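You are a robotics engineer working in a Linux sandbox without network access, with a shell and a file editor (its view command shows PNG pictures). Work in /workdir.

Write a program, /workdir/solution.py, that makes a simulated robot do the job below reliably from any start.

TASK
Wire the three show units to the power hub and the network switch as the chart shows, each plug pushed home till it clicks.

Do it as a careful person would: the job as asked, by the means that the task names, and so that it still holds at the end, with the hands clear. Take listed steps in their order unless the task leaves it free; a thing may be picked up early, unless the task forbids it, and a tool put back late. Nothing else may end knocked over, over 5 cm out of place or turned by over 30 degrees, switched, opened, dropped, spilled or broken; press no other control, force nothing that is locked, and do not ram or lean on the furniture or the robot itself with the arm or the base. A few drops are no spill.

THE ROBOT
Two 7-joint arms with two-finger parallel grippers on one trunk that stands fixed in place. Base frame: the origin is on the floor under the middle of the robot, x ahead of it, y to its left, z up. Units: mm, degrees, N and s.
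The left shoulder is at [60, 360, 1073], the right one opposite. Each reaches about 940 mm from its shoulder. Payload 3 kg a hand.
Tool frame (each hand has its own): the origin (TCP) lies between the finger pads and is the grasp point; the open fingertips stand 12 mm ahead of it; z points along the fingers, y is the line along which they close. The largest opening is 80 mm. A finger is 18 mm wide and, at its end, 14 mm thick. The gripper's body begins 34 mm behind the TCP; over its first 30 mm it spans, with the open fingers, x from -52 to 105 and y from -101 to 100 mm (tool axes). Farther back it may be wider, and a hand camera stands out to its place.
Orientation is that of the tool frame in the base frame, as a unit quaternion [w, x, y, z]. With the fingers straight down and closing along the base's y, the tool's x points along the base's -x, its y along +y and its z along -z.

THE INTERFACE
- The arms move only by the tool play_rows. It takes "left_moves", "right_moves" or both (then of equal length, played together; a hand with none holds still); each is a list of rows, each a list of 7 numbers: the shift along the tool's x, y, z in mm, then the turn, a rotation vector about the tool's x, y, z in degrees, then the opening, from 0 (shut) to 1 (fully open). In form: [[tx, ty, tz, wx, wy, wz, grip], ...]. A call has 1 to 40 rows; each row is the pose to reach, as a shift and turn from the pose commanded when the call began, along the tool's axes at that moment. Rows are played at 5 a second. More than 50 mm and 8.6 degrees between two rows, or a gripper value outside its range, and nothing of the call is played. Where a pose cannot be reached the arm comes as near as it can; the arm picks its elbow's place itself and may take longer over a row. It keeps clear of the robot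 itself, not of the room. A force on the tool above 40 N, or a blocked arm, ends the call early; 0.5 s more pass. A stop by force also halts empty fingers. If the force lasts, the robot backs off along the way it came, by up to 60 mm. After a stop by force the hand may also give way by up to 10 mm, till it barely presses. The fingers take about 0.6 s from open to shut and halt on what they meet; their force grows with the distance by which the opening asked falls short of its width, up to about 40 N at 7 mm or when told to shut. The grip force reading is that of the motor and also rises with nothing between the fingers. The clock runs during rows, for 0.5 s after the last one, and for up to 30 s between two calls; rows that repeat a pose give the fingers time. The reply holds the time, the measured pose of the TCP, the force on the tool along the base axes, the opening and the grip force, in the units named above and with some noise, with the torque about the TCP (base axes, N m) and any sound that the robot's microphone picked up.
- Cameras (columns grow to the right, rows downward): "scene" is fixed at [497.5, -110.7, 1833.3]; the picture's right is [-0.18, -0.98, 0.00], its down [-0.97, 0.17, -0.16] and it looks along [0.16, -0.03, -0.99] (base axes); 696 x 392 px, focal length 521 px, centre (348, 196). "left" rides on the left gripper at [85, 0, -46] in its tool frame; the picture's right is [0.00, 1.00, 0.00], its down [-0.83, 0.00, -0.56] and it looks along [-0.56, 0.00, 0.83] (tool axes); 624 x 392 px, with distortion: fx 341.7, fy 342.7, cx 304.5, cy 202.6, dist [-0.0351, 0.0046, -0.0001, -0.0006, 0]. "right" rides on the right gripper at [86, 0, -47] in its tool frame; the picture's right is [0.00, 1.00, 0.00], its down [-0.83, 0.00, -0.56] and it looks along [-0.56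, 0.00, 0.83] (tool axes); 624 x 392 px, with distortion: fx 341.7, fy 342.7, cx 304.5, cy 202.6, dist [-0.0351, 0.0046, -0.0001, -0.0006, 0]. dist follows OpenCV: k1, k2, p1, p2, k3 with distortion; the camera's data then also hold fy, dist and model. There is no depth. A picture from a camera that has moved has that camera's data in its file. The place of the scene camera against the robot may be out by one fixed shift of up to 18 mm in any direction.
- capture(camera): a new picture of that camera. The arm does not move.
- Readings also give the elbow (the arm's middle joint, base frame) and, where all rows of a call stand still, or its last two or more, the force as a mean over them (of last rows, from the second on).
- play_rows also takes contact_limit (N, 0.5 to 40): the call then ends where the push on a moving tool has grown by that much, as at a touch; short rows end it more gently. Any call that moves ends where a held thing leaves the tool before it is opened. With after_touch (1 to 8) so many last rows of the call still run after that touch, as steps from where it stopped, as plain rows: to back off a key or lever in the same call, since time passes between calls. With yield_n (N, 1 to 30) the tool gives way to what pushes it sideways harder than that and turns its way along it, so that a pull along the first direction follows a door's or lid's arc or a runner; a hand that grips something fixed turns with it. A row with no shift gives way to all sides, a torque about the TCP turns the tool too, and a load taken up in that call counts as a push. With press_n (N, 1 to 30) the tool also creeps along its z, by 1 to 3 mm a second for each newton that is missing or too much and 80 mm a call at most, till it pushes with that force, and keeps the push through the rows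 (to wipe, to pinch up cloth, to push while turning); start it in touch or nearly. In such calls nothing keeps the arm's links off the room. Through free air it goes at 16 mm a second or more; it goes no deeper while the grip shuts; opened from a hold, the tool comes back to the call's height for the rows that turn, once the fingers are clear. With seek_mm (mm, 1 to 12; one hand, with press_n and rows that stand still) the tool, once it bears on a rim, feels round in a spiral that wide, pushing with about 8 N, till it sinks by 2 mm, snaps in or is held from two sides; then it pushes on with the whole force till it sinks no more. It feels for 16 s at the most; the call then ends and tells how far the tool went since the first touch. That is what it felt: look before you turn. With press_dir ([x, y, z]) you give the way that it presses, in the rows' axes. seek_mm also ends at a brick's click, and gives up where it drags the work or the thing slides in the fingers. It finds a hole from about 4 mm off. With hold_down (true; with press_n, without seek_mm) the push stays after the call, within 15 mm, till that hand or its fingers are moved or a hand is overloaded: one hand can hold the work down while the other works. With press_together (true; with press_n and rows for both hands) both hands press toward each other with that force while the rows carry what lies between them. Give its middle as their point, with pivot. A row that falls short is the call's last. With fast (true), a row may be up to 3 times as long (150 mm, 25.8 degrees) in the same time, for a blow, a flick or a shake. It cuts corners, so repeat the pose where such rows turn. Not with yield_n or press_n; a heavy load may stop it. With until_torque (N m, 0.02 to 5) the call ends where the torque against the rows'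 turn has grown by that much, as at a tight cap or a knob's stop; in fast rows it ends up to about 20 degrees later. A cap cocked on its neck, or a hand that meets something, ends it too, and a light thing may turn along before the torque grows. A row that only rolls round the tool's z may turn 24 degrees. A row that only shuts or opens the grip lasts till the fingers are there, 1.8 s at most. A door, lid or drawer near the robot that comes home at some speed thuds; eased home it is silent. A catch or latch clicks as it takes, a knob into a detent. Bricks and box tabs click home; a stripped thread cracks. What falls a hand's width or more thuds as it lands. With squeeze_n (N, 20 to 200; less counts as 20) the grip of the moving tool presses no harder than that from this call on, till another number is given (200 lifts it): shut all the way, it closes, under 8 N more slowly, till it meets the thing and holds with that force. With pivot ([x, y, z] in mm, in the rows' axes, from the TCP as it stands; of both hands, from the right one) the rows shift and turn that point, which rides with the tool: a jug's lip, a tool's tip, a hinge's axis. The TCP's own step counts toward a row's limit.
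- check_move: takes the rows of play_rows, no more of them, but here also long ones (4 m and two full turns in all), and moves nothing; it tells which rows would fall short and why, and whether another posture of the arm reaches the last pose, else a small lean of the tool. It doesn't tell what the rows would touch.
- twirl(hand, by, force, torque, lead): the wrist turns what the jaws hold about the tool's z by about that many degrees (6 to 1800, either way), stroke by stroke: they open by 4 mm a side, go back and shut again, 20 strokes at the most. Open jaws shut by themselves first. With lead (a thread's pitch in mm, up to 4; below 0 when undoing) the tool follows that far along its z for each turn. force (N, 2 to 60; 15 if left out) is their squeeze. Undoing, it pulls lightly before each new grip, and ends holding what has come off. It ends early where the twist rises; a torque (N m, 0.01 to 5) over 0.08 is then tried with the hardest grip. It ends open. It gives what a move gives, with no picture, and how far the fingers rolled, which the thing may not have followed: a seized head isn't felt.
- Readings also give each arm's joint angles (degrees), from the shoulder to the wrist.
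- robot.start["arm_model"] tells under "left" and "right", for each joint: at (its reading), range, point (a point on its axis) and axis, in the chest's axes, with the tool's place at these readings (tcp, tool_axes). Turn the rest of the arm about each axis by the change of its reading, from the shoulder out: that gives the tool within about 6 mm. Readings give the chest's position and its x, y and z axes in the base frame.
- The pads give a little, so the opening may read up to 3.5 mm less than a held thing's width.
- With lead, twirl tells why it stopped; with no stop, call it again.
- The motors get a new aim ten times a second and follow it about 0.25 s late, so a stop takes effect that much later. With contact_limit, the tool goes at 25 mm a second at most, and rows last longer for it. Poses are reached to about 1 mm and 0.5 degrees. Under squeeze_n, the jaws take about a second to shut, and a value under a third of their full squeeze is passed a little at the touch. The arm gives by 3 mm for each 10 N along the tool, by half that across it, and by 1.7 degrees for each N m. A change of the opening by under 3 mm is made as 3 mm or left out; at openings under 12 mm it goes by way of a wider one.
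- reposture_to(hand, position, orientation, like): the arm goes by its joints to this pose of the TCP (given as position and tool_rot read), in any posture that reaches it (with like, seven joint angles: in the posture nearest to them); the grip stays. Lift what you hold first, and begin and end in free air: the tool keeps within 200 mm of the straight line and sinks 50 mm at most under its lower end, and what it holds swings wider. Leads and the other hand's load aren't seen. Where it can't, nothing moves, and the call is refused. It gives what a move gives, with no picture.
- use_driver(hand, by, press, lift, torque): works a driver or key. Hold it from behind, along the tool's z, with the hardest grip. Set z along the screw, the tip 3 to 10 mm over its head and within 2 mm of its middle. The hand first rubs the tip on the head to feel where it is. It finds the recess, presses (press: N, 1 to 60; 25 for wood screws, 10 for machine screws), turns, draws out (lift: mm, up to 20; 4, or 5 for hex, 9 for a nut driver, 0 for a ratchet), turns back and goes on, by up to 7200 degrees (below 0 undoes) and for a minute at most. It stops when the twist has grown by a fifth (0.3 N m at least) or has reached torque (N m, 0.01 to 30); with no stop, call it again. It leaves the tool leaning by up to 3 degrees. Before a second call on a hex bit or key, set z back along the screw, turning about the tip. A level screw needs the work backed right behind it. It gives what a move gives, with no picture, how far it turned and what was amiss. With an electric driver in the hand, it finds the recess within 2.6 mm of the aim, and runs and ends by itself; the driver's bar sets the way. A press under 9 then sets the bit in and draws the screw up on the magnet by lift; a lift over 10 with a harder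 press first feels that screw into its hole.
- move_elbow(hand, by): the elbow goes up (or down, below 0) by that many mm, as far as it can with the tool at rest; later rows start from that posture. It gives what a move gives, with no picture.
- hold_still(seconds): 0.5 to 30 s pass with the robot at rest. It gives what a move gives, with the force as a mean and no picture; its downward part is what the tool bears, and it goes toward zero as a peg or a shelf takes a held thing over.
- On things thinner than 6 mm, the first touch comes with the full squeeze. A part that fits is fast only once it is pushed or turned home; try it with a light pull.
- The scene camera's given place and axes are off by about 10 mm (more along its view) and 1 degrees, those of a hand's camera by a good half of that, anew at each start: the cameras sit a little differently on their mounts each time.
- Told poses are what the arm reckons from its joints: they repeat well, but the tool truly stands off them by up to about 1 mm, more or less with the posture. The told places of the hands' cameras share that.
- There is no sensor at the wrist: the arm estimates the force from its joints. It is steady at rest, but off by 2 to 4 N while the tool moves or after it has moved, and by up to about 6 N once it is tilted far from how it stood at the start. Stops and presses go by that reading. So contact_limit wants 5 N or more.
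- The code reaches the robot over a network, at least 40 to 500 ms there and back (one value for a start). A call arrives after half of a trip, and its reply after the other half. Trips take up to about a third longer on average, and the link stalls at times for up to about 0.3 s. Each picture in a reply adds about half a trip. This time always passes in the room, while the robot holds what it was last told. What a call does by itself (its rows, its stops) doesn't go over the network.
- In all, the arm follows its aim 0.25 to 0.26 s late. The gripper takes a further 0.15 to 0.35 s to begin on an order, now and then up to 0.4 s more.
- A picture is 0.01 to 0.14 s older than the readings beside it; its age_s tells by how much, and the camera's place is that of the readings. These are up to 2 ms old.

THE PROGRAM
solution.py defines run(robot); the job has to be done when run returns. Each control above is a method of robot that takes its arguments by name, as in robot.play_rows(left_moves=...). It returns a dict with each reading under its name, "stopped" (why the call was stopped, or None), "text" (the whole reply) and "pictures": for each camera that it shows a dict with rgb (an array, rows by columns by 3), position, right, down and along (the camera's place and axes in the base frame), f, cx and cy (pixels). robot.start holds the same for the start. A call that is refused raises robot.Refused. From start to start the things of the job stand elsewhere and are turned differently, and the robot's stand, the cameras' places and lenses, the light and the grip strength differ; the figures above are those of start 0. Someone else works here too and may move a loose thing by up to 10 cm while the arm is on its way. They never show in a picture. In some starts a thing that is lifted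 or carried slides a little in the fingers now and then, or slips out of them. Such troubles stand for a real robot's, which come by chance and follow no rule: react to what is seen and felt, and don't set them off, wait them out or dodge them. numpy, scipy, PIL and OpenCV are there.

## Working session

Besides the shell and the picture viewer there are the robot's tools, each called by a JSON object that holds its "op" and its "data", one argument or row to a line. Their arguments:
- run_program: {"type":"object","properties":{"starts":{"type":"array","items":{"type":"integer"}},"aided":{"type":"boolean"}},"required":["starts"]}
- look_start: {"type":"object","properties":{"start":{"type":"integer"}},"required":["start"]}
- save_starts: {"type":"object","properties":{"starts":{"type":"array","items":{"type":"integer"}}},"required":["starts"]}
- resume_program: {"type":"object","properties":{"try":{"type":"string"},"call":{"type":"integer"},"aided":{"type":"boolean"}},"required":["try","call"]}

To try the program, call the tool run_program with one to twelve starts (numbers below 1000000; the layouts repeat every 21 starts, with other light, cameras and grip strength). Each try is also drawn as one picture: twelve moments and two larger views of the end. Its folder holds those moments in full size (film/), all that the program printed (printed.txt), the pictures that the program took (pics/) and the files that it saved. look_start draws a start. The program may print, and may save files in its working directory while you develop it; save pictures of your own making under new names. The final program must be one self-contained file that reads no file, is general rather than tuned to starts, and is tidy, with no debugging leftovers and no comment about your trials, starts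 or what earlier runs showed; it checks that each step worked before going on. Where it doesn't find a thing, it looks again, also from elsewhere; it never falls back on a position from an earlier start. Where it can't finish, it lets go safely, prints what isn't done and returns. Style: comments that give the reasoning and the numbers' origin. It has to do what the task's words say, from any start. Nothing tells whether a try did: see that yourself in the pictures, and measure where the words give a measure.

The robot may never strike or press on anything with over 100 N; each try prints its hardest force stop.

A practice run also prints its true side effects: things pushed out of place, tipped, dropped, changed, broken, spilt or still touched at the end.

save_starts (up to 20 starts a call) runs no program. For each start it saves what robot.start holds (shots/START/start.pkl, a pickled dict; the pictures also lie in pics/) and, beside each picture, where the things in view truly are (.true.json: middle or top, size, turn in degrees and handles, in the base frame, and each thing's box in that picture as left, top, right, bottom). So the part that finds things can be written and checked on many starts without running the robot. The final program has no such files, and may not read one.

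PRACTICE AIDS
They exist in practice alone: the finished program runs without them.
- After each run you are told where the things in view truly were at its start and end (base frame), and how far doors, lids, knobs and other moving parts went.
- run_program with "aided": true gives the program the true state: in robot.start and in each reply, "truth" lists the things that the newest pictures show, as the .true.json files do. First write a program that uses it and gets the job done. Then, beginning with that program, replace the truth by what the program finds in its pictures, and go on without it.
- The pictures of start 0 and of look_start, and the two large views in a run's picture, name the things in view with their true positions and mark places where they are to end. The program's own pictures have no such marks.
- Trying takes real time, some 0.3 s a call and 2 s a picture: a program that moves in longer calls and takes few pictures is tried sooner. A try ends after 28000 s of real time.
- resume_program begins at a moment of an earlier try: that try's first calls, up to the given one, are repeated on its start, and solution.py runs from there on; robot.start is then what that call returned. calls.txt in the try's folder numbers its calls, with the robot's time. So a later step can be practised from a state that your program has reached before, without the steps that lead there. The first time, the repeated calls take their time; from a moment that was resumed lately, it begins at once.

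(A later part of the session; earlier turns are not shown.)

{"op": "run_program", "data": {
  "starts": [0,2,3,6,8,9,17,18],
  "aided": true
}}

```text
start 0: the program crashed; ended at 1019 s after 660 calls; force stops 3, the hardest at 40 N; side effects: wr yellow lead a is still touched; picture: runs/010_start0/film.png
truly, at the start (base frame, mm): red power lead middle [715.0, 140.0, 744.0]; red power plug middle [664.0, 310.0, 745.0], turned 12.0 degrees; red power plug middle [756.0, -32.0, 745.0], turned -173.0 degrees; blue network lead middle [642.0, -355.0, 744.0]; blue network plug middle [688.0, -528.0, 746.0], turned -168.0 degrees; blue network plug middle [582.0, -186.0, 747.0], turned 23.0 degrees; white power lead middle [713.0, 102.0, 744.0]; white power plug middle [652.0, -73.0, 746.0], turned 162.0 degrees; white power plug middle [764.0, 281.0, 745.0], turned -10.0 degrees; yellow network lead middle [731.0, -223.0, 744.0]; yellow network plug middle [662.0, 24.0, 746.0], turned 17.0 degrees; yellow network plug middle [767.0, -475.0, 746.0], turned -178.0 degrees; black power lead middle [626.0, -93.0, 742.0]; black power plug middle [634.0, 201.0, 745.0], turned -2.0 degrees; black power plug middle [609.0, -386.0, 745.0], turned 179.0 degrees; green network lead middle [736.0, -307.0, 743.0]
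truly, at the end (base frame, mm): red power lead middle [697.0, 133.0, 758.0]; red power plug middle [788.0, 190.0, 774.0], turned -90.0 degrees; red power plug middle [788.0, 64.0, 774.0], turned -90.0 degrees; blue network lead middle [704.0, -329.0, 767.0]; blue network plug middle [789.0, -430.0, 775.0], turned -90.0 degrees; blue network plug middle [790.0, -264.0, 775.0], turned -90.0 degrees; white power lead middle [707.0, 41.0, 757.0]; white power plug middle [787.0, -76.0, 773.0], turned -95.0 degrees; white power plug middle [788.0, 150.0, 774.0], turned -89.0 degrees; yellow network lead middle [607.0, -264.0, 764.0]; yellow network plug middle [642.0, -124.0, 819.0], turned -32.0 degrees; black power lead middle [627.0, -103.0, 742.0]; black power plug middle [640.0, 192.0, 745.0], turned 0.0 degrees; black power plug middle [610.0, -398.0, 745.0], turned 174.0 degrees; green network lead middle [692.0, -269.0, 751.0]; green network plug middle [775.0, -126.0, 746.0], turned -68.0 degrees
Traceback (most recent call last):
  File "solution.py", line 1178, in run
    try: _run(spy)
         ~~~~^^^^^
  File "solution.py", line 1128, in run
    job.wire()
    ~~~~~~~~^^
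  File "solution.py", line 1118, in wire
    if not self.carry_out(step):
           ~~~~~~~~~~~~~~^^^^^^
  File "solution.py", line 1103, in carry_out
    self.turn_over(hand, step.plug, pose)
    ~~~~~~~~~~~~~~^^^^^^^^^^^^^^^^^^^^^^^
  File "solution.py", line 1045, in turn_over
    self.arms.go(hand, (position + 15 * UP, pose[1]), (position + 15 * UP, axes), step=15)
    ~~~~~~~~~~~~^^^^^^^^^^^^^^^^^^^^^^^^^^^^^^^^^^^^^^^^^^^^^^^^^^^^^^^^^^^^^^^^^^^^^^^^^^
  File "solution.py", line 190, in go
    done = self.play({hand: path + path[-1:]}, **options)
  File "solution.py", line 180, in play
    self.reading = self.robot.play_rows(**moves, **options)
                   ~~~~~~~~~~~~~~~~~~~~^^^^^^^^^^^^^^^^^^^^
  File "solution.py", line 1147, in call
    r = getattr(s._r, name)(**k); _T[0] = r.get('t', _T[0]); s.truth = r.get('truth')
Refused: row 1 steps farther than a row can; nothing moved

start 2: the program ran to its end; ended at 1279 s after 711 calls; force stops 4, the hardest at 40 N; side effects: wr green lead a on the floor; wr green lead b on the floor; picture: runs/010_start2/film.png
truly, at the start (base frame, mm): red power lead middle [745.0, 241.0, 743.0]; red power plug middle [731.0, 418.0, 745.0], turned 5.0 degrees; red power plug middle [759.0, 64.0, 745.0], turned -175.0 degrees; blue network lead middle [719.0, -237.0, 745.0]; blue network plug middle [694.0, -414.0, 746.0], turned -180.0 degrees; blue network plug middle [784.0, -72.0, 747.0], turned -28.0 degrees; white power lead middle [683.0, 218.0, 743.0]; white power plug middle [672.0, 33.0, 745.0], turned 178.0 degrees; white power plug middle [687.0, 404.0, 745.0], turned 0.0 degrees; yellow network lead middle [630.0, -37.0, 744.0]; yellow network plug middle [665.0, 218.0,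 746.0], turned -6.0 degrees; yellow network plug middle [587.0, -291.0, 747.0], turned 172.0 degrees; black power lead middle [594.0, -64.0, 742.0]; black power plug middle [553.0, 229.0, 745.0], turned 8.0 degrees; black power plug middle [638.0, -355.0, 745.0], turned -177.0 degrees; green network lead middle [743.0, -172.0, 743.0]
truly, at the end (base frame, mm): red power lead middle [669.0, 213.0, 754.0]; red power plug middle [788.0, 164.0, 774.0], turned -90.0 degrees; red power plug middle [681.0, 161.0, 745.0], turned -116.0 degrees; blue network lead middle [705.0, -237.0, 758.0]; blue network plug middle [790.0, -330.0, 775.0], turned -90.0 degrees; blue network plug middle [790.0, -164.0, 775.0], turned -90.0 degrees; white power lead middle [707.0, 139.0, 760.0]; white power plug middle [788.0, 24.0, 774.0], turned -90.0 degrees; white power plug middle [788.0, 250.0, 774.0], turned -89.0 degrees; yellow network lead middle [695.0, -68.0, 756.0]; yellow network plug middle [790.0, 116.0, 775.0], turned -90.0 degrees; yellow network plug middle [790.0, -250.0, 775.0], turned -90.0 degrees; black power lead middle [688.0, 106.0, 755.0]; black power plug middle [788.0, 330.0, 774.0], turned -89.0 degrees; black power plug middle [788.0, -116.0, 774.0], turned -91.0 degrees; green network lead middle [534.0, -113.0, 7.0]

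start 3: the program ran to its end; ended at 975 s after 532 calls; force stops 3, the hardest at 40 N; side effects: none; picture: runs/010_start3/film.png
truly, at the start (base frame, mm): red power lead middle [755.0, 310.0, 743.0]; red power plug middle [751.0, 488.0, 745.0], turned 1.0 degrees; red power plug middle [759.0, 133.0, 745.0], turned -179.0 degrees; blue network lead middle [625.0, -146.0, 744.0]; blue network plug middle [655.0, -323.0, 746.0], turned -174.0 degrees; blue network plug middle [588.0, 29.0, 746.0], turned 11.0 degrees; white power lead middle [689.0, 274.0, 743.0]; white power plug middle [673.0, 89.0, 745.0], turned 175.0 degrees; white power plug middle [705.0, 459.0, 745.0], turned -5.0 degrees; yellow network lead middle [659.0, 57.0, 743.0]; yellow network plug middle [648.0, 314.0, 746.0], turned 3.0 degrees; yellow network plug middle [671.0, -200.0, 746.0], turned -177.0 degrees; black power lead middle [616.0, 87.0, 742.0]; black power plug middle [617.0, 382.0, 745.0], turned -1.0 degrees; black power plug middle [608.0, -208.0, 745.0], turned 178.0 degrees; green network lead middle [732.0, -141.0, 743.0]
truly, at the end (base frame, mm): red power lead middle [701.0, 298.0, 757.0]; red power plug middle [788.0, 340.0, 774.0], turned -90.0 degrees; red power plug middle [788.0, 214.0, 774.0], turned -90.0 degrees; blue network lead middle [701.0, -194.0, 762.0]; blue network plug middle [790.0, -280.0, 775.0], turned -90.0 degrees; blue network plug middle [790.0, -114.0, 775.0], turned -90.0 degrees; white power lead middle [704.0, 187.0, 760.0]; white power plug middle [786.0, 299.0, 774.0], turned -86.0 degrees; yellow network lead middle [695.0, -16.0, 756.0]; yellow network plug middle [790.0, 166.0, 775.0], turned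 -90.0 degrees; yellow network plug middle [790.0, -200.0, 775.0], turned -90.0 degrees; black power lead middle [689.0, 158.0, 754.0]; black power plug middle [788.0, 380.0, 774.0], turned -89.0 degrees; black power plug middle [788.0, -66.0, 774.0], turned -90.0 degrees; green network lead middle [704.0, -106.0, 756.0]; green network plug middle [789.0, 26.0, 775.0], turned -90.0 degrees

start 6: the program ran to its end; ended at 944 s after 518 calls; force stops 3, the hardest at 40 N; side effects: none; picture: runs/010_start6/film.png
truly, at the start (base frame, mm): red power lead middle [741.0, 295.0, 743.0]; red power plug middle [726.0, 472.0, 745.0], turned 5.0 degrees; red power plug middle [756.0, 118.0, 745.0], turned -175.0 degrees; blue network lead middle [616.0, -182.0, 744.0]; blue network plug middle [663.0, -355.0, 746.0], turned -166.0 degrees; blue network plug middle [579.0, -7.0, 747.0], turned 7.0 degrees; white power lead middle [662.0, 252.0, 743.0]; white power plug middle [655.0, 67.0, 745.0], turned 173.0 degrees; white power plug middle [646.0, 437.0, 745.0], turned 8.0 degrees; yellow network lead middle [734.0, -4.0, 745.0]; yellow network plug middle [696.0, 251.0, 747.0], turned 98.0 degrees; yellow network plug middle [775.0, -259.0, 747.0], turned 118.0 degrees; black power lead middle [599.0, 51.0, 742.0]; black power plug middle [591.0, 346.0, 745.0], turned 4.0 degrees; black power plug middle [571.0, -240.0, 745.0], turned 171.0 degrees; green network lead middle [760.0, -203.0, 744.0]
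truly, at the end (base frame, mm): red power lead middle [697.0, 282.0, 757.0]; red power plug middle [788.0, 340.0, 774.0], turned -90.0 degrees; red power plug middle [788.0, 214.0, 774.0], turned -90.0 degrees; blue network lead middle [701.0, -194.0, 761.0]; blue network plug middle [789.0, -280.0, 775.0], turned -90.0 degrees; blue network plug middle [790.0, -114.0, 775.0], turned -90.0 degrees; white power lead middle [708.0, 190.0, 757.0]; white power plug middle [788.0, 74.0, 774.0], turned -90.0 degrees; white power plug middle [788.0, 300.0, 774.0], turned -90.0 degrees; yellow network lead middle [695.0, -16.0, 756.0]; yellow network plug middle [790.0, 166.0, 775.0], turned -90.0 degrees; yellow network plug middle [789.0, -200.0, 775.0], turned -90.0 degrees; black power lead middle [688.0, 157.0, 756.0]; black power plug middle [788.0, 380.0, 774.0], turned -90.0 degrees; black power plug middle [788.0, -66.0, 774.0], turned -90.0 degrees; green network lead middle [704.0, -106.0, 757.0]

start 8: the program ran to its end; ended at 1177 s after 664 calls; force stops 4, the hardest at 40 N; side effects: none; picture: runs/010_start8/film.png
truly, at the start (base frame, mm): red power lead middle [776.0, 271.0, 743.0]; red power plug middle [821.0, 443.0, 745.0], turned -14.0 degrees; red power plug middle [735.0, 98.0, 745.0], turned 166.0 degrees; blue network lead middle [674.0, -189.0, 743.0]; blue network plug middle [655.0, -367.0, 746.0], turned 178.0 degrees; blue network plug middle [691.0, -10.0, 746.0], turned -1.0 degrees; white power lead middle [662.0, 238.0, 743.0]; white power plug middle [674.0, 53.0, 745.0], turned -176.0 degrees; white power plug middle [650.0, 423.0, 745.0], turned 4.0 degrees; yellow network lead middle [570.0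, 45.0, 744.0]; yellow network plug middle [554.0, 300.0, 746.0], turned 0.0 degrees; yellow network plug middle [553.0, -206.0, 746.0], turned 163.0 degrees; black power lead middle [620.0, 9.0, 742.0]; black power plug middle [623.0, 303.0, 745.0], turned 10.0 degrees; black power plug middle [620.0, -286.0, 745.0], turned 180.0 degrees; green network lead middle [655.0, -157.0, 745.0]
truly, at the end (base frame, mm): red power lead middle [697.0, 223.0, 761.0]; red power plug middle [788.0, 290.0, 774.0], turned 90.0 degrees; red power plug middle [788.0, 164.0, 774.0], turned 91.0 degrees; blue network lead middle [706.0, -234.0, 760.0]; blue network plug middle [790.0, -330.0, 775.0], turned -90.0 degrees; blue network plug middle [789.0, -164.0, 775.0], turned -90.0 degrees; white power lead middle [708.0, 140.0, 760.0]; white power plug middle [788.0, 24.0, 774.0], turned -90.0 degrees; white power plug middle [788.0, 250.0, 774.0], turned -90.0 degrees; yellow network lead middle [694.0, -66.0, 756.0]; yellow network plug middle [790.0, 116.0, 775.0], turned -90.0 degrees; yellow network plug middle [790.0, -250.0, 775.0], turned -90.0 degrees; black power lead middle [689.0, 106.0, 755.0]; black power plug middle [788.0, 330.0, 774.0], turned -90.0 degrees; black power plug middle [788.0, -116.0, 774.0], turned -90.0 degrees; green network lead middle [704.0, -160.0, 757.0]

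start 9: the program ran to its end; ended at 991 s after 526 calls; force stops 3, the hardest at 40 N; side effects: none; picture: runs/010_start9/film.png
truly, at the start (base frame, mm): red power lead middle [763.0, 249.0, 743.0]; red power plug middle [767.0, 427.0, 745.0], turned -1.0 degrees; red power plug middle [758.0, 71.0, 745.0], turned 179.0 degrees; blue network lead middle [739.0, -229.0, 770.0]; blue network plug middle [661.0, -385.0, 747.0], turned 159.0 degrees; blue network plug middle [837.0, -88.0, 810.0], turned -39.0 degrees; white power lead middle [642.0, 177.0, 743.0]; white power plug middle [648.0, -7.0, 745.0], turned -167.0 degrees; white power plug middle [667.0, 361.0, 745.0], turned -11.0 degrees; yellow network lead middle [704.0, 43.0, 743.0]; yellow network plug middle [746.0, 297.0, 746.0], turned -9.0 degrees; yellow network plug middle [662.0, -211.0, 746.0], turned 170.0 degrees; black power lead middle [634.0, -107.0, 743.0]; black power plug middle [607.0, 184.0, 745.0], turned 23.0 degrees; black power plug middle [631.0, -402.0, 745.0], turned -177.0 degrees; green network lead middle [620.0, -125.0, 745.0]
truly, at the end (base frame, mm): red power lead middle [699.0, 221.0, 757.0]; red power plug middle [788.0, 290.0, 774.0], turned -90.0 degrees; red power plug middle [788.0, 164.0, 774.0], turned -90.0 degrees; blue network lead middle [701.0, -244.0, 760.0]; blue network plug middle [790.0, -330.0, 775.0], turned -90.0 degrees; blue network plug middle [790.0, -164.0, 775.0], turned -90.0 degrees; white power lead middle [708.0, 132.0, 758.0]; white power plug middle [788.0, 24.0, 774.0], turned -90.0 degrees; white power plug middle [788.0, 250.0, 774.0], turned -90.0 degrees; yellow network lead middle [684.0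, -123.0, 751.0]; yellow network plug middle [818.0, -67.0, 747.0], turned -115.0 degrees; yellow network plug middle [790.0, -250.0, 775.0], turned -90.0 degrees; black power lead middle [695.0, 120.0, 751.0]; black power plug middle [788.0, 330.0, 774.0], turned -90.0 degrees; black power plug middle [788.0, -116.0, 774.0], turned -90.0 degrees; green network lead middle [702.0, -156.0, 764.0]

start 17: the program ran to its end; ended at 764 s after 405 calls; force stops 0; side effects: none; picture: runs/010_start17/film.png
truly, at the start (base frame, mm): red power lead middle [728.0, 298.0, 743.0]; red power plug middle [740.0, 475.0, 745.0], turned -1.0 degrees; red power plug middle [700.0, 123.0, 745.0], turned 166.0 degrees; blue network lead middle [773.0, -253.0, 743.0]; blue network plug middle [777.0, -432.0, 746.0], turned -177.0 degrees; blue network plug middle [785.0, -74.0, 746.0], turned -8.0 degrees; white power lead middle [630.0, 236.0, 743.0]; white power plug middle [607.0, 51.0, 745.0], turned 173.0 degrees; white power plug middle [654.0, 420.0, 745.0], turned -7.0 degrees; yellow network lead middle [766.0, 92.0, 744.0]; yellow network plug middle [792.0, 348.0, 747.0], turned -5.0 degrees; yellow network plug middle [756.0, -165.0, 748.0], turned -177.0 degrees; black power lead middle [656.0, 150.0, 742.0]; black power plug middle [696.0, 443.0, 745.0], turned -8.0 degrees; black power plug middle [616.0, -143.0, 745.0], turned 172.0 degrees; green network lead middle [666.0, -226.0, 743.0]
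truly, at the end (base frame, mm): red power lead middle [716.0, 188.0, 765.0]; red power plug middle [788.0, 290.0, 774.0], turned -90.0 degrees; red power plug middle [788.0, 164.0, 774.0], turned -89.0 degrees; blue network lead middle [702.0, -244.0, 758.0]; blue network plug middle [790.0, -330.0, 775.0], turned -90.0 degrees; blue network plug middle [790.0, -164.0, 775.0], turned -90.0 degrees; white power lead middle [707.0, 140.0, 763.0]; white power plug middle [788.0, 24.0, 774.0], turned -90.0 degrees; white power plug middle [788.0, 250.0, 774.0], turned -90.0 degrees; yellow network lead middle [703.0, -54.0, 756.0]; yellow network plug middle [790.0, 116.0, 775.0], turned -90.0 degrees; yellow network plug middle [789.0, -250.0, 775.0], turned -91.0 degrees; black power lead middle [691.0, 106.0, 753.0]; black power plug middle [788.0, 330.0, 774.0], turned -90.0 degrees; black power plug middle [788.0, -116.0, 774.0], turned -90.0 degrees; green network lead middle [704.0, -156.0, 758.0]

start 18: the program ran to its end; ended at 998 s after 578 calls; force stops 3, the hardest at 40 N; side effects: none; picture: runs/010_start18/film.png
truly, at the start (base frame, mm): red power lead middle [758.0, 185.0, 743.0]; red power plug middle [758.0, 363.0, 745.0], turned 0.0 degrees; red power plug middle [758.0, 8.0, 745.0], turned -180.0 degrees; blue network lead middle [617.0, -268.0, 746.0]; blue network plug middle [579.0, -439.0, 747.0], turned 111.0 degrees; blue network plug middle [712.0, -120.0, 747.0], turned 46.0 degrees; white power lead middle [693.0, 144.0, 743.0]; white power plug middle [707.0, -41.0, 745.0], turned -176.0 degrees; white power plug middle [679.0, 330.0, 745.0], turned 4.0 degrees; yellow network lead middle [641.0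, -159.0, 743.0]; yellow network plug middle [667.0, 96.0, 746.0], turned -5.0 degrees; yellow network plug middle [637.0, -416.0, 746.0], turned -176.0 degrees; black power lead middle [610.0, -15.0, 742.0]; black power plug middle [638.0, 279.0, 745.0], turned -6.0 degrees; black power plug middle [581.0, -309.0, 745.0], turned 173.0 degrees; green network lead middle [742.0, -338.0, 743.0]
truly, at the end (base frame, mm): red power lead middle [672.0, 117.0, 755.0]; red power plug middle [788.0, 64.0, 774.0], turned 90.0 degrees; red power plug middle [665.0, 39.0, 745.0], turned 19.0 degrees; blue network lead middle [701.0, -344.0, 762.0]; blue network plug middle [790.0, -430.0, 775.0], turned -90.0 degrees; blue network plug middle [789.0, -264.0, 775.0], turned -90.0 degrees; white power lead middle [708.0, 39.0, 757.0]; yellow network lead middle [616.0, 110.0, 748.0]; yellow network plug middle [659.0, 294.0, 746.0], turned -45.0 degrees; yellow network plug middle [789.0, 16.0, 775.0], turned -90.0 degrees; black power lead middle [689.0, 7.0, 756.0]; black power plug middle [788.0, 230.0, 774.0], turned -90.0 degrees; black power plug middle [788.0, -216.0, 774.0], turned -90.0 degrees; green network lead middle [704.0, -257.0, 756.0]; green network plug middle [789.0, -124.0, 774.0], turned -89.0 degrees; green network plug middle [790.0, -390.0, 775.0], turned -90.0 degrees
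```

```bash
cd /workdir; grep -h END runs/010*/log.txt; python3 dev/steps.py 010_start0 010_start2 010_start3 010_start6
```

```text
## [660 t=1019] END real 1245 cpu 125
## [405 t=763] END real 846 cpu 71
## [578 t=998] END real 1119 cpu 140
## [711 t=1278] END real 1412 cpu 174
## [532 t=974] END real 1063 cpu 89
## [518 t=944] END real 1155 cpu 113
## [664 t=1177] END real 1383 cpu 149
## [526 t=991] END real 1138 cpu 109
== 010_start0
  43 L red[756 -29 744] h-81 m0.75 -> server power | z743.3 t0.6 r0 m0.85 | p1 r18 w10.2 q-1.3 move c13.5 gap7.8 lay_down
  66 L white[763 277 744] h80 m0.80 -> hub 19 V | z744.6 t-0.8 r0 m0.62 | p-17 r-4 w10.2 q2.1 move c12.2 gap9.0 lay_down
  90 R yellow[768 -474 744] h-86 m0.54 -> switch 1 | z745.3 t-0.4 r-3 m0.71 | p-16 r0 w14.0 q3.0 move c11.6 gap13.2 lay_down
 113 R green[746 -99 744] h88 m0.50 -> node network | z746.4 t-0.5 r4 m0.78 | p3 r-16 w14.0 q0.3 D c2.5 gap13.3 nosnap SNAP FORCE:let_go
 139 R green[824 -107 744] h-4 m0.59 -> switch 2 | z774.3 t0.7 r-180 m0.62 | p10 r0 w4.4 q7.0 move c11.2 gap3.4 turn_over
 166 R green[723 -440 744] h-47 m0.58 -> switch 2 | z746.5 t-7.0 r2 m0.74 | p3 r11 w14.0 q3.2 D c0.8 gap13.2 SNAP
 191 R blue[582 -185 744] h113 m0.79 -> miner network | z746.3 t-3.0 r-1 m0.83 | p7 r0 w14.0 q5.6 D c0.0 gap13.0 SNAP
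 216 R blue[693 -534 744] h-64 m0.72 -> switch 3 | z745.4 t-0.8 r-1 m0.82 | p9 r0 w14.0 q4.2 D c0.0 gap13.2 SNAP
 241 L white[664 -79 744] h-118 m0.87 -> node power | z746.1 t-2.9 r0 m0.49 | p19 r8 w10.2 q2.3 D c3.1 gap8.5 nosnap nosnap lay_down
 271 L red[663 331 744] h111 m0.74 -> hub 12 V | z744.4 t0.4 r0 m0.86 | p10 r0 w10.2 q4.3 D c0.0 gap9.0 SNAP
 296 L red[554 -41 744] h-119 m0.83 -> server power | z744.0 t0.6 r0 m0.86 | p11 r-0 w10.2 q3.8 D c0.0 gap9.0 FORCE:pick
 317 L red[555 -41 744] h-118 m0.83 -> server power | z743.4 t0.7 r0 m0.85 | p11 r-0 w10.2 q3.2 D c0.1 gap9.0 SNAP
 342 L white[585 50 744] h-132 m0.89 -> node power | z745.5 t-2.7 r0 m0.60 | p19 r-0 w10.2 q4.5 D c2.3 gap8.8 SNAP
 373 L white[628 211 744] h98 m0.93 -> hub 19 V | z744.2 t0.3 r0 m0.63 | p10 r0 w10.2 q4.2 move c10.5 gap9.1 lay_down
 397 L white[676 226 744] h94 m0.90 -> hub 19 V | z747.1 t-10.2 r0 m0.55 | p-0 r-0 w10.2 q7.0 D c0.0 gap9.0 touch:push_home SNAP
 428 R yellow[611 -458 744] h-132 m0.65 -> switch 1 | z746.7 t-5.3 r3 m0.64 | p5 r-0 w14.0 q6.4 D c0.9 gap13.2 FORCE:pick nosnap nosnap lay_down
 458 R yellow[647 -494 744] h-100 m0.53 -> switch 1 | z748.5 t-12.7 r5 m0.71 | p-3 r0 w14.0 q7.0 D c0.0 gap13.2 SNAP
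 489 R yellow[828 -320 744] h-2 m0.59 -> server network | z774.4 t1.5 r-178 m0.57 | p10 r0 w4.4 q7.0 move c11.2 gap3.4 turn_over thud
 516 R yellow[687 -54 744] h97 m0.38 -> server network | z746.8 t1.0 r94 m0.72 | p11 r-0 w11.5 q5.3 move c10.0 gap12.0 turn_over
 545 L yellow[721 -54 744] h78 m0.43 -> server network | z745.8 t-0.1 r88 m0.63 | None
 584 L yellow[719 -54 744] h90 m0.40 -> server network | z746.3 t1.1 r88 m0.60 | None
 615 L yellow[718 -59 744] h88 m0.40 -> server network | z745.6 t1.3 r90 m0.62 | p1 r-14 w11.5 q2.1 move c12.5 gap11.9 turn_over
 644 L yellow[712 -58 744] h91 m0.48 -> server network | z746.2 t1.9 r89 m0.68 | p-6 r-11 w11.5 q2.9 move c13.3 gap11.9 turn_over
[660 t=1019] END real 1245 cpu 125
== 010_start2
  43 L blue[784 -72 744] h61 m0.64 -> miner network | z744.9 t-3.9 r-3 m0.80 | p-0 r-22 w14.0 q-0.9 move c13.7 gap0.0
  62 R green[772 -375 744] h-84 m0.60 -> switch 2 | z745.2 t-1.7 r1 m0.82 | p-10 r-0 w14.0 q3.8 move c11.2 gap13.3 lay_down
  85 L blue[775 -74 744] h62 m0.70 -> miner network | z745.1 t-2.2 r-2 m0.84 | p2 r-20 w14.0 q-0.6 move c13.5 gap0.0
 105 L red[759 65 744] h-84 m0.75 -> server power | z743.9 t0.3 r0 m0.85 | p0 r20 w10.2 q-1.5 move c13.7 gap0.0
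 125 L red[760 65 744] h-84 m0.74 -> server power | z744.0 t0.4 r0 m0.85 | p0 r20 w10.2 q-1.4 move c13.7 gap0.0 FORCE:let_go
 149 L red[729 417 744] h94 m0.76 -> hub 12 V DRAG | z744.2 t-0.1 r0 m0.86 | p10 r0 w10.2 q4.0 D c0.0 gap9.0 FORCE:pick
 170 R blue[691 -419 744] h-94 m0.75 -> switch 3 DRAG | z745.4 t-0.2 r0 m0.84 | p10 r-0 w14.0 q4.3 D c0.0 gap13.3 draw_out lay_down
 200 L white[686 403 744] h90 m0.89 -> hub 19 V | z745.5 t-0.0 r0 m0.73 | p10 r0 w10.2 q5.3 D c0.0 gap9.0 SNAP
 231 L white[672 -6 744] h-74 m0.88 -> node power | z744.4 t-1.0 r0 m0.80 | p9 r-0 w10.2 q4.3 D c0.0 gap9.1 SNAP
 262 L red[762 65 744] h-83 m0.77 -> server power | z744.2 t0.7 r0 m0.85 | p1 r20 w10.2 q-1.3 move c13.6 gap0.0
 288 R green[644 -80 744] h68 m0.59 -> node network DRAG | z747.5 t5.7 r-168 m0.79 | p6 r8 w14.0 q3.5 move c10.7 gap13.3 draw_out thud lay_down thud
 319 L yellow[676 215 744] h77 m0.63 -> server network | z745.1 t-1.2 r3 m0.65 | p3 r-8 w14.0 q3.1 D c0.8 gap13.3 SNAP
 350 R yellow[584 -284 744] h-99 m0.62 -> switch 1 | z745.6 t-1.8 r-1 m0.68 | p2 r8 w14.0 q2.8 D c0.9 gap13.4 SNAP
 381 L black[552 227 744] h98 m0.80 -> hub 5 V | z744.5 t1.5 r0 m0.78 | p11 r0 w10.2 q4.0 D c0.0 gap9.0 FORCE:pick SNAP
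 412 R black[623 -180 744] h-90 m0.69 -> miner power | z745.6 t1.0 r0 m0.72 | p11 r0 w10.2 q4.3 D c0.0 gap9.0 SNAP
 443 L red[767 65 744] h-82 m0.75 -> server power | z743.9 t0.4 r0 m0.84 | p0 r20 w10.2 q-1.6 move c14.2 gap0.0
 469 R blue[652 -100 744] h117 m0.60 -> miner network | z747.2 t-0.7 r-162 m0.82 | p3 r-4 w14.0 q3.5 move c10.4 gap13.3 turn_over
 498 L red[731 417 744] h92 m0.82 -> hub 12 V DRAG | z744.5 t0.4 r0 m0.85 | p10 r0 w10.2 q4.2 D c0.0 gap9.0 draw_out lay_down
 529 R blue[663 -65 744] h99 m0.37 -> miner network | z746.7 t-1.1 r-89 m0.75 | p9 r-0 w11.5 q3.8 move c10.3 gap12.3 turn_over thud
 558 R blue[725 -389 744] h-87 m0.77 -> switch 3 | z745.2 t-0.8 r-0 m0.85 | p3 r11 w14.0 q1.1 D c1.9 gap13.3 nosnap SNAP
 590 R blue[631 -43 744] h121 m0.80 -> miner network | z746.3 t-2.3 r1 m0.84 | p8 r0 w14.0 q5.6 D c0.0 gap13.3 SNAP
 621 L red[673 459 744] h56 m0.87 -> hub 12 V | z744.1 t-0.4 r0 m0.85 | p10 r-0 w10.2 q4.0 D c0.0 gap9.0 SNAP
 652 L red[822 269 744] h7 m0.87 -> server power | z773.0 t1.7 r0 m0.79 | p10 r-0 w4.4 q7.0 move c11.2 gap2.1 lay_down FORCE:lay_down
 686 L red[672 482 744] h64 m0.82 -> server power | z745.0 t-5.8 r0 m0.86 | p4 r0 w10.2 q6.0 D c0.0 gap9.2 SNAP
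[711 t=1278] Not plugged in: node network, switch 2
[711 t=1278] END real 1412 cpu 174
== 010_start3
  43 L red[757 133 745] h-88 m0.78 -> server power | z745.2 t0.7 r0 m0.86 | p1 r18 w10.2 q0.0 move c12.9 gap0.0
  62 L red[761 133 745] h-87 m0.79 -> server power | z744.7 t0.9 r0 m0.86 | p-7 r16 w10.2 q-0.8 move c13.5 gap7.8 lay_down LOST:lay_down thud
  90 L red[732 111 745] h-92 m0.81 -> server power | z744.5 t1.8 r0 m0.86 | p2 r14 w10.2 q0.4 move c12.5 gap8.8 FORCE:pick
 111 L green[735 67 745] h87 m0.58 -> node network | z744.8 t0.1 r2 m0.78 | p4 r-16 w14.0 q-0.8 D c3.9 gap12.8 SNAP
 136 R green[721 -302 745] h-67 m0.59 -> switch 2 | z746.8 t-1.3 r2 m0.76 | p9 r11 w14.0 q1.0 D c1.7 gap13.0 nosnap SNAP FORCE:let_go
 161 L white[705 457 745] h85 m0.79 -> hub 19 V | z744.6 t-0.9 r0 m0.67 | p3 r-0 w10.2 q5.1 D c0.2 gap9.0 SNAP
 185 L white[675 52 745] h-75 m0.77 -> node power | z745.0 t0.4 r0 m0.62 | p4 r-8 w10.2 q2.6 D c1.0 gap8.6 SNAP
 210 L red[730 113 745] h-94 m0.79 -> server power | z744.6 t0.8 r0 m0.85 | p1 r14 w10.2 q0.8 move c12.3
 229 R yellow[671 -199 745] h-86 m0.54 -> switch 1 | z746.5 t-0.8 r1 m0.67 | p3 r4 w14.0 q2.5 D c0.9 gap13.1 SNAP
 253 L yellow[646 229 745] h83 m0.49 -> server network | z744.3 t-1.4 r-0 m0.69 | p9 r0 w14.0 q4.0 D c0.0 gap13.1 SNAP
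 277 R blue[588 29 745] h101 m0.80 -> miner network | z746.3 t-0.7 r3 m0.80 | p9 r0 w14.0 q4.4 D c0.0 gap13.1 SNAP
 301 R blue[649 -366 745] h-74 m0.78 -> switch 3 | z746.7 t-1.5 r2 m0.84 | p9 r0 w14.0 q4.9 D c0.0 gap13.1 nosnap SNAP
 327 R black[608 -206 745] h-92 m0.70 -> miner power | z746.3 t1.2 r0 m0.66 | p11 r-0 w10.2 q4.1 D c0.0 gap9.0 SNAP
 352 L black[619 409 745] h85 m0.66 -> hub 5 V | z744.9 t1.6 r0 m0.79 | p12 r-0 w10.2 q4.0 D c0.0 gap9.0 SNAP
 376 L red[731 117 745] h-94 m0.59 -> server power | z744.5 t-0.0 r0 m0.84 | p-0 r14 w10.2 q0.8 move c12.3
 395 L red[731 116 745] h-94 m0.59 -> server power | z744.6 t0.3 r0 m0.85 | p0 r14 w10.2 q0.8 move c12.3
 414 L red[749 465 745] h89 m0.81 -> hub 12 V DRAG | z744.3 t-0.3 r0 m0.87 | p10 r0 w10.2 q3.7 D c0.0 gap9.0 draw_out lay_down
 439 L red[674 505 745] h69 m0.80 -> hub 12 V | z744.1 t-1.6 r0 m0.86 | p8 r0 w10.2 q3.7 D c0.0 gap8.8 SNAP
 463 L red[671 194 745] h-24 m0.35 -> server power | z744.4 t-0.9 r0 m0.55 | p-9 r-11 w10.2 q0.1 move c13.4 gap1.3 FORCE:pick
 483 L red[674 196 745] h-22 m0.34 -> server power | z744.3 t0.2 r0 m0.53 | p-8 r-4 w10.2 q2.4 move c12.0 gap8.8 lay_down
 507 L red[646 99 745] h-50 m0.74 -> server power | z743.9 t1.8 r0 m0.83 | p12 r4 w10.2 q1.2 D c1.5 gap8.8 SNAP
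[532 t=974] Not plugged in: 
[532 t=974] END real 1063 cpu 89
== 010_start6
  43 L red[754 119 745] h-84 m0.77 -> server power | z744.0 t0.6 r0 m0.84 | p1 r18 w10.2 q-1.4 move c13.6 gap0.0
  62 L red[760 119 745] h-82 m0.77 -> server power | z743.4 t0.7 r0 m0.84 | None
  79 L red[724 471 745] h95 m0.75 -> hub 12 V DRAG | z744.6 t-0.3 r0 m0.87 | p10 r0 w10.2 q3.9 D c0.0 gap9.0 draw_out lay_down
 104 L green[774 2 745] h78 m0.59 -> node network | z745.7 t-2.9 r-2 m0.77 | p7 r-20 w14.0 q-1.8 move c13.4 gap0.0 FORCE:let_go
 123 R green[771 -409 745] h-84 m0.59 -> switch 2 DRAG | z745.8 t0.1 r-2 m0.76 | p10 r0 w14.0 q3.3 D c0.1 gap13.3 draw_out lay_down
 147 L yellow[703 236 745] h85 m0.34 -> server network DRAG | z745.8 t1.0 r91 m0.72 | p11 r-8 w11.5 q2.2 move c11.2 gap12.1 draw_out lay_down thud
 178 R yellow[735 -167 745] h-23 m0.49 -> switch 1 | z747.4 t1.2 r-90 m0.71 | p11 r-0 w11.5 q4.7 move c10.0 gap12.2 turn_over
 201 R green[677 -438 745] h-70 m0.63 -> switch 2 | z745.8 t-0.6 r-0 m0.77 | p9 r-0 w14.0 q3.5 D c0.0 gap13.1 SNAP
 226 L green[625 -30 745] h48 m0.67 -> node network | z746.6 t-7.7 r3 m0.78 | p2 r4 w14.0 q3.7 D c0.2 gap13.3 SNAP
 250 L white[645 435 745] h98 m0.92 -> hub 19 V | z745.5 t-0.2 r0 m0.68 | p10 r-0 w10.2 q3.4 D c0.1 gap8.8 nosnap SNAP
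 276 L white[656 58 745] h-92 m0.88 -> node power | z745.4 t-0.5 r0 m0.65 | p9 r-0 w10.2 q4.7 D c0.0 gap9.0 nosnap SNAP FORCE:let_go
 302 R yellow[666 -268 745] h-63 m0.59 -> switch 1 | z746.1 t0.0 r-1 m0.68 | p4 r-4 w14.0 q1.7 D c1.3 gap13.3 SNAP
 326 L yellow[607 204 745] h77 m0.60 -> server network | z745.6 t-3.3 r1 m0.70 | p7 r4 w14.0 q3.7 D c0.3 gap13.3 SNAP
 350 R blue[600 -5 745] h92 m0.85 -> miner network | z746.7 t-1.7 r2 m0.83 | p2 r-8 w14.0 q2.6 D c1.0 gap13.3 LOST:pick
 370 R blue[594 -3 745] h97 m0.83 -> miner network | z746.6 t-2.2 r1 m0.84 | p2 r-4 w14.0 q2.4 D c0.9 gap13.3 SNAP
 395 R blue[660 -373 745] h-73 m0.79 -> switch 3 | z746.0 t-0.8 r-1 m0.84 | p9 r0 w14.0 q3.7 D c0.0 gap13.1 nosnap SNAP FORCE:let_go
 421 L red[687 507 745] h55 m0.83 -> hub 12 V | z744.8 t0.0 r0 m0.86 | p10 r-0 w10.2 q4.0 D c0.0 gap9.0 SNAP
 445 L red[696 175 745] h-38 m0.71 -> server power | z744.3 t-0.8 r0 m0.83 | p3 r-8 w10.2 q1.9 D c1.4 gap8.8 SNAP
 470 R black[576 -241 745] h-98 m0.81 -> miner power | z746.0 t-0.0 r0 m0.77 | p10 r-0 w10.2 q3.6 D c0.0 gap9.0 SNAP
 494 L black[584 399 745] h89 m0.74 -> hub 5 V | z745.0 t1.4 r0 m0.80 | p11 r0 w10.2 q4.0 D c0.0 gap9.0 SNAP
[518 t=944] Not plugged in: 
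[518 t=944] END real 1155 cpu 113
```

```bash
cd /workdir && python3 dev/steps.py 010_start8 010_start9 010_start17 010_start18
```

```text
== 010_start8
  43 L red[733 98 744] h-104 m0.80 -> server power | z743.9 t0.2 r0 m0.85 | p0 r16 w10.2 q-0.2 move c12.9 gap0.0
  62 L red[737 97 744] h-101 m0.81 -> server power | z743.8 t0.6 r0 m0.85 | p1 r16 w10.2 q-0.4 move c13.0 gap0.0
  86 L red[819 441 744] h74 m0.76 -> hub 12 V DRAG | z743.2 t-0.1 r0 m0.85 | p-16 r-4 w10.2 q0.7 move c12.6 gap9.0 draw_out lay_down
 111 R green[731 -346 744] h-77 m0.62 -> switch 2 | z746.0 t-0.9 r-0 m0.81 | p3 r14 w14.0 q0.5 D c2.3 gap13.3 SNAP
 136 R green[542 8 744] h114 m0.75 -> node network | z746.1 t-0.5 r1 m0.76 | p10 r4 w14.0 q2.3 D c0.9 gap13.1 SNAP
 161 R blue[692 -11 744] h87 m0.75 -> miner network | z745.9 t-0.9 r3 m0.85 | p9 r0 w14.0 q4.6 D c0.0 gap13.1 SNAP
 192 R blue[652 -370 744] h-78 m0.85 -> switch 3 | z745.8 t-0.1 r1 m0.86 | p10 r0 w14.0 q4.3 D c0.0 gap13.1 SNAP
 223 R yellow[705 -229 744] h-71 m0.29 -> switch 1 | z746.8 t1.4 r-89 m0.73 | p11 r-4 w11.5 q2.1 move c10.9 FORCE:pick
 248 R yellow[705 -230 744] h-70 m0.29 -> switch 1 | z747.1 t2.7 r-90 m0.73 | p13 r-8 w11.5 q2.3 move c10.9
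 273 L yellow[562 268 744] h103 m0.33 -> server network DRAG | z744.9 t1.7 r90 m0.71 | p12 r0 w11.5 q4.4 move c10.3 gap12.1 draw_out lay_down
 304 L white[647 421 744] h93 m0.72 -> hub 19 V | z744.3 t-1.1 r0 m0.65 | p-1 r-8 w10.2 q2.4 move c11.6 gap9.0 lay_down
 334 L white[620 418 744] h100 m0.95 -> hub 19 V | z743.9 t-0.5 r0 m0.70 | p10 r0 w10.2 q3.8 D c0.0 gap9.0 FORCE:pick nosnap LOST:push_home
 366 L white[774 254 744] h1 m0.65 -> hub 19 V | z744.1 t0.1 r0 m0.55 | p16 r-0 w10.2 q3.0 D c0.5 gap9.0 SNAP
 397 L white[680 6 744] h-58 m0.93 -> node power | z745.0 t0.6 r0 m0.71 | p11 r-0 w10.2 q4.7 D c0.0 gap9.2 touch:push_home SNAP
 428 L red[690 495 744] h69 m0.86 -> hub 12 V | z743.2 t-0.0 r0 m0.87 | p4 r0 w10.2 q3.9 D c0.2 gap9.0 FORCE:pick
 455 R black[619 -286 744] h-92 m0.79 -> miner power | z746.1 t0.9 r0 m0.66 | p11 r0 w10.2 q4.4 D c0.0 gap9.0 SNAP
 486 L black[623 339 744] h91 m0.65 -> hub 5 V | z743.8 t2.1 r0 m0.76 | p12 r-0 w10.2 q3.1 D c0.2 gap8.8 SNAP
 517 R yellow[688 -188 744] h-83 m0.28 -> switch 1 | z754.3 t-8.3 r155 m0.45 | p10 r0 w4.4 q7.0 move c11.2 gap3.8 turn_over thud
 544 L red[691 495 744] h70 m0.82 -> hub 12 V | z742.9 t-0.4 r0 m0.86 | p4 r0 w10.2 q3.6 D c0.2 gap9.0 SNAP
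 568 L red[697 138 744] h-45 m0.62 -> server power | z744.1 t2.6 r0 m0.84 | p7 r-8 w10.2 q1.6 D c1.5 gap8.8 SNAP
 593 L yellow[590 274 744] h109 m0.34 -> server network | z744.9 t0.5 r92 m0.67 | p10 r-0 w11.5 q4.6 move c10.9 gap12.2 FORCE:pick turn_over
 616 R yellow[642 -211 744] h-97 m0.61 -> switch 1 | z746.3 t-0.9 r-1 m0.68 | p3 r4 w14.0 q3.1 D c0.6 gap13.1 SNAP
 640 L yellow[641 195 744] h97 m0.53 -> server network | z744.2 t-2.3 r3 m0.66 | p2 r-8 w14.0 q2.4 D c1.1 gap13.3 SNAP
[664 t=1177] Not plugged in: 
[664 t=1177] END real 1383 cpu 149
== 010_start9
  49 R blue[662 -384 745] h-110 m0.79 -> switch 3 DRAG | z746.7 t0.3 r2 m0.80 | p10 r-0 w14.0 q5.1 D c0.0 gap12.9 draw_out lay_down
  74 L red[757 74 745] h-90 m0.73 -> server power | z744.2 t-0.2 r0 m0.84 | p-0 r20 w10.2 q-1.4 move c13.6 gap0.0
  94 L red[761 74 745] h-89 m0.68 -> server power | z744.6 t0.1 r0 m0.85 | p0 r20 w10.2 q-1.0 move c13.5 gap0.0 FORCE:pick
 118 L red[767 426 745] h86 m0.75 -> hub 12 V DRAG | z744.4 t0.6 r0 m0.86 | p11 r-0 w10.2 q3.8 D c0.0 gap8.8 draw_out lay_down
 143 L yellow[746 296 745] h78 m0.42 -> server network | z745.2 t-1.2 r4 m0.66 | p3 r-16 w14.0 q0.1 D c2.6 gap13.6 nosnap SNAP FORCE:let_go
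 168 L yellow[824 113 745] h2 m0.56 -> switch 1 | z773.0 t2.5 r-179 m0.56 | p10 r-0 w4.4 q7.0 move c11.2 gap3.1 FORCE:pick turn_over
 195 R yellow[644 -262 745] h-84 m0.58 -> switch 1 | z746.1 t-1.4 r1 m0.63 | p3 r0 w14.0 q1.3 D c1.4 gap12.9 SNAP
 219 R blue[662 -154 745] h87 m0.59 -> miner network | z746.5 t-1.2 r3 m0.83 | p9 r0 w14.0 q5.1 D c0.0 gap12.9 SNAP
 244 R blue[645 -432 745] h-85 m0.77 -> switch 3 | z746.5 t-1.4 r1 m0.85 | p9 r-0 w14.0 q4.9 move c10.3 gap12.9 lay_down
 268 R blue[676 -417 745] h-74 m0.72 -> switch 3 | z746.9 t-1.4 r2 m0.85 | p9 r-0 w14.0 q5.6 D c0.0 gap12.9 SNAP
 293 L red[671 459 745] h70 m0.80 -> hub 12 V | z743.9 t0.3 r0 m0.86 | p10 r-0 w10.2 q3.4 D c0.1 gap8.8 SNAP
 317 L red[690 99 745] h-50 m0.79 -> server power | z744.5 t0.7 r0 m0.84 | p11 r0 w10.2 q3.9 D c0.0 gap8.8 SNAP
 342 L white[652 361 745] h87 m0.88 -> hub 19 V | z745.3 t0.5 r0 m0.62 | p10 r-0 w10.2 q4.8 D c0.0 gap8.8 SNAP
 367 L white[606 -3 745] h-98 m0.85 -> node power | z745.7 t-3.2 r0 m0.67 | p7 r-0 w10.2 q1.4 D c1.0 gap8.8 SNAP
 392 L black[668 174 745] h108 m0.36 -> hub 5 V | z745.8 t-2.3 r0 m0.55 | p2 r-8 w10.2 q3.1 D c2.0 gap8.8 SNAP
 423 R black[644 -201 745] h-94 m0.28 -> miner power | z745.7 t1.0 r0 m0.37 | p10 r-0 w4.4 q3.3 move c11.8 gap2.4 lay_down
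 451 R black[662 -135 745] h-87 m0.55 -> miner power | z746.2 t0.3 r0 m0.70 | p10 r0 w10.2 q4.5 D c0.0 gap8.8 SNAP
 476 R green[587 80 745] h96 m0.66 -> node network | z745.9 t-1.4 r2 m0.79 | p9 r-0 w14.0 q4.5 D c0.0 gap12.9 SNAP
 501 R green[619 -335 745] h-84 m0.64 -> switch 2 | z746.0 t-1.3 r2 m0.80 | p9 r0 w14.0 q4.7 D c0.0 gap12.9 SNAP
[526 t=991] Not plugged in: 
[526 t=991] END real 1138 cpu 109
== 010_start17
  43 L red[698 124 744] h-103 m0.74 -> server power | z743.8 t1.2 r0 m0.83 | p5 r11 w10.2 q0.6 D c2.1 gap8.8 touch:push_home SNAP
  67 L red[727 442 744] h69 m0.76 -> hub 12 V | z743.5 t0.9 r0 m0.85 | p11 r0 w10.2 q3.2 D c0.2 gap8.8 SNAP
  92 R blue[777 -431 744] h-86 m0.70 -> switch 3 DRAG | z745.3 t-0.7 r-0 m0.85 | p9 r0 w14.0 q4.4 D c0.0 gap13.1 draw_out lay_down
 116 R yellow[705 -155 744] h-111 m0.53 -> switch 1 DRAG | z745.7 t2.2 r2 m0.63 | p-6 r8 w14.0 q-2.8 move c16.0 gap12.8 draw_out lay_down
 140 L yellow[745 253 744] h32 m0.43 -> server network | z744.7 t-1.7 r4 m0.65 | p2 r-11 w14.0 q1.8 D c1.5 gap13.3 SNAP
 164 R yellow[582 -200 744] h-79 m0.71 -> switch 1 | z745.6 t-0.6 r3 m0.74 | p9 r0 w14.0 q4.7 D c0.0 gap13.0 SNAP
 188 R black[615 -141 744] h-97 m0.75 -> miner power | z745.5 t1.5 r0 m0.63 | p12 r0 w10.2 q4.2 D c0.6 gap8.8 SNAP
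 213 L black[688 404 744] h82 m0.35 -> hub 5 V | z743.9 t1.8 r0 m0.80 | p12 r0 w10.2 q3.3 D c0.1 gap8.8 SNAP
 237 R blue[690 -167 744] h36 m0.56 -> miner network | z746.1 t-4.4 r0 m0.69 | p-0 r0 w14.0 q2.3 D c0.9 gap13.0 SNAP
 261 R blue[653 -433 744] h-82 m0.78 -> switch 3 | z745.7 t-0.1 r2 m0.86 | p10 r-0 w14.0 q4.7 D c0.0 gap13.1 SNAP
 286 R green[718 -24 744] h74 m0.53 -> node network | z745.4 t-1.5 r1 m0.80 | p2 r-14 w14.0 q0.5 D c3.5 gap8.3
 306 R green[720 -26 744] h75 m0.60 -> node network | z745.3 t0.1 r1 m0.79 | p10 r-11 w14.0 q0.2 D c2.1 gap13.1 SNAP
 331 R green[637 -364 744] h-99 m0.64 -> switch 2 | z745.4 t-0.6 r2 m0.81 | p9 r0 w14.0 q4.5 D c0.0 gap13.0 SNAP
 356 L white[653 418 744] h82 m0.93 -> hub 19 V | z744.6 t0.2 r0 m0.78 | p10 r0 w10.2 q4.4 D c0.0 gap8.8 SNAP
 380 L white[602 19 744] h-81 m0.93 -> node power | z744.8 t0.8 r0 m0.75 | p11 r-0 w10.2 q4.5 D c0.0 gap8.8 SNAP
[405 t=763] Not plugged in: 
[405 t=763] END real 846 cpu 71
== 010_start18
  43 L red[756 8 744] h-89 m0.78 -> server power | z744.2 t0.7 r0 m0.84 | p1 r20 w10.2 q-1.4 move c13.7 gap0.0
  62 L red[761 8 744] h-87 m0.77 -> server power | z744.2 t0.5 r0 m0.84 | p1 r20 w10.2 q-1.4 move c13.7 gap0.0 FORCE:pick
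  86 L red[756 361 744] h88 m0.76 -> hub 12 V DRAG | z743.8 t0.6 r0 m0.86 | p11 r0 w10.2 q3.3 D c0.1 gap8.8 draw_out lay_down
 117 R green[749 -130 744] h86 m0.56 -> node network | z746.7 t-0.8 r4 m0.78 | p9 r-14 w14.0 q-0.3 D c2.5 gap0.0 FORCE:let_go
 143 R green[757 -130 744] h82 m0.58 -> node network | z746.5 t-0.5 r3 m0.79 | p3 r-18 w14.0 q-1.1 D c3.3 gap12.8 SNAP
 174 R green[710 -449 744] h-66 m0.65 -> switch 2 | z746.6 t-1.0 r1 m0.78 | p3 r11 w14.0 q1.6 D c1.6 gap13.3 SNAP
 205 R blue[711 -121 744] h45 m0.48 -> miner network | z747.3 t1.5 r87 m0.80 | p2 r-8 w11.5 q3.7 move c10.7 gap12.2 turn_over
 234 L white[706 -36 744] h-91 m0.90 -> node power | z745.2 t-0.5 r0 m0.70 | p-1 r11 w10.2 q2.6 move c11.3 gap8.8 lay_down
 258 R blue[668 -80 744] h70 m0.75 -> miner network | z747.0 t-1.6 r-1 m0.83 | p2 r4 w14.0 q3.5 D c0.4 gap13.0 SNAP
 282 R blue[535 -476 744] h-112 m0.78 -> switch 3 | z747.0 t-1.0 r-2 m0.69 | p9 r-0 w14.0 q5.1 D c0.0 gap13.0 SNAP
 307 R white[687 -36 744] h-99 m0.91 -> node power | z747.3 t-0.0 r0 m0.69 | p10 r0 w10.2 q5.2 D c1.4 gap8.8 SNAP
 338 L white[672 227 744] h86 m0.83 -> hub 19 V | z744.9 t0.2 r0 m0.78 | p10 r-0 w10.2 q4.4 D c0.0 gap8.8 SNAP
 369 R yellow[637 -418 744] h-85 m0.65 -> switch 1 | z746.5 t0.0 r0 m0.70 | p10 r-0 w14.0 q4.4 D c0.0 gap13.0 SNAP
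 400 R yellow[825 -321 744] h-2 m0.59 -> server network | z774.9 t-0.5 r-178 m0.57 | p10 r0 w4.4 q7.0 move c11.2 gap3.3 thud turn_over thud
 427 R yellow[616 -566 744] h-95 m0.57 -> server network | z746.4 t-2.1 r-0 m0.72 | p14 r0 w14.0 q3.9 D c0.2 gap13.0 SNAP
 452 R black[581 -295 744] h-90 m0.71 -> miner power | z746.2 t0.8 r0 m0.66 | p11 r-0 w10.2 q4.0 D c0.0 gap8.8 SNAP
 477 L black[616 253 744] h62 m0.71 -> hub 5 V | z745.0 t1.3 r0 m0.79 | p5 r-8 w10.2 q2.6 D c1.0 gap8.7 SNAP
 501 L red[669 269 744] h90 m0.71 -> hub 12 V | z743.8 t0.2 r0 m0.83 | p10 r-0 w10.2 q2.1 D c0.9 gap8.8 SNAP
 526 L red[820 173 744] h3 m0.85 -> server power | z773.8 t1.4 r0 m0.78 | p10 r0 w4.4 q7.0 move c11.2 gap2.4 FORCE:pick lay_down
 554 L red[669 379 744] h69 m0.79 -> server power | z743.8 t-0.2 r0 m0.87 | p10 r0 w10.2 q3.5 D c0.0 gap8.8 SNAP
[578 t=998] Not plugged in: 
[578 t=998] END real 1119 cpu 140
```

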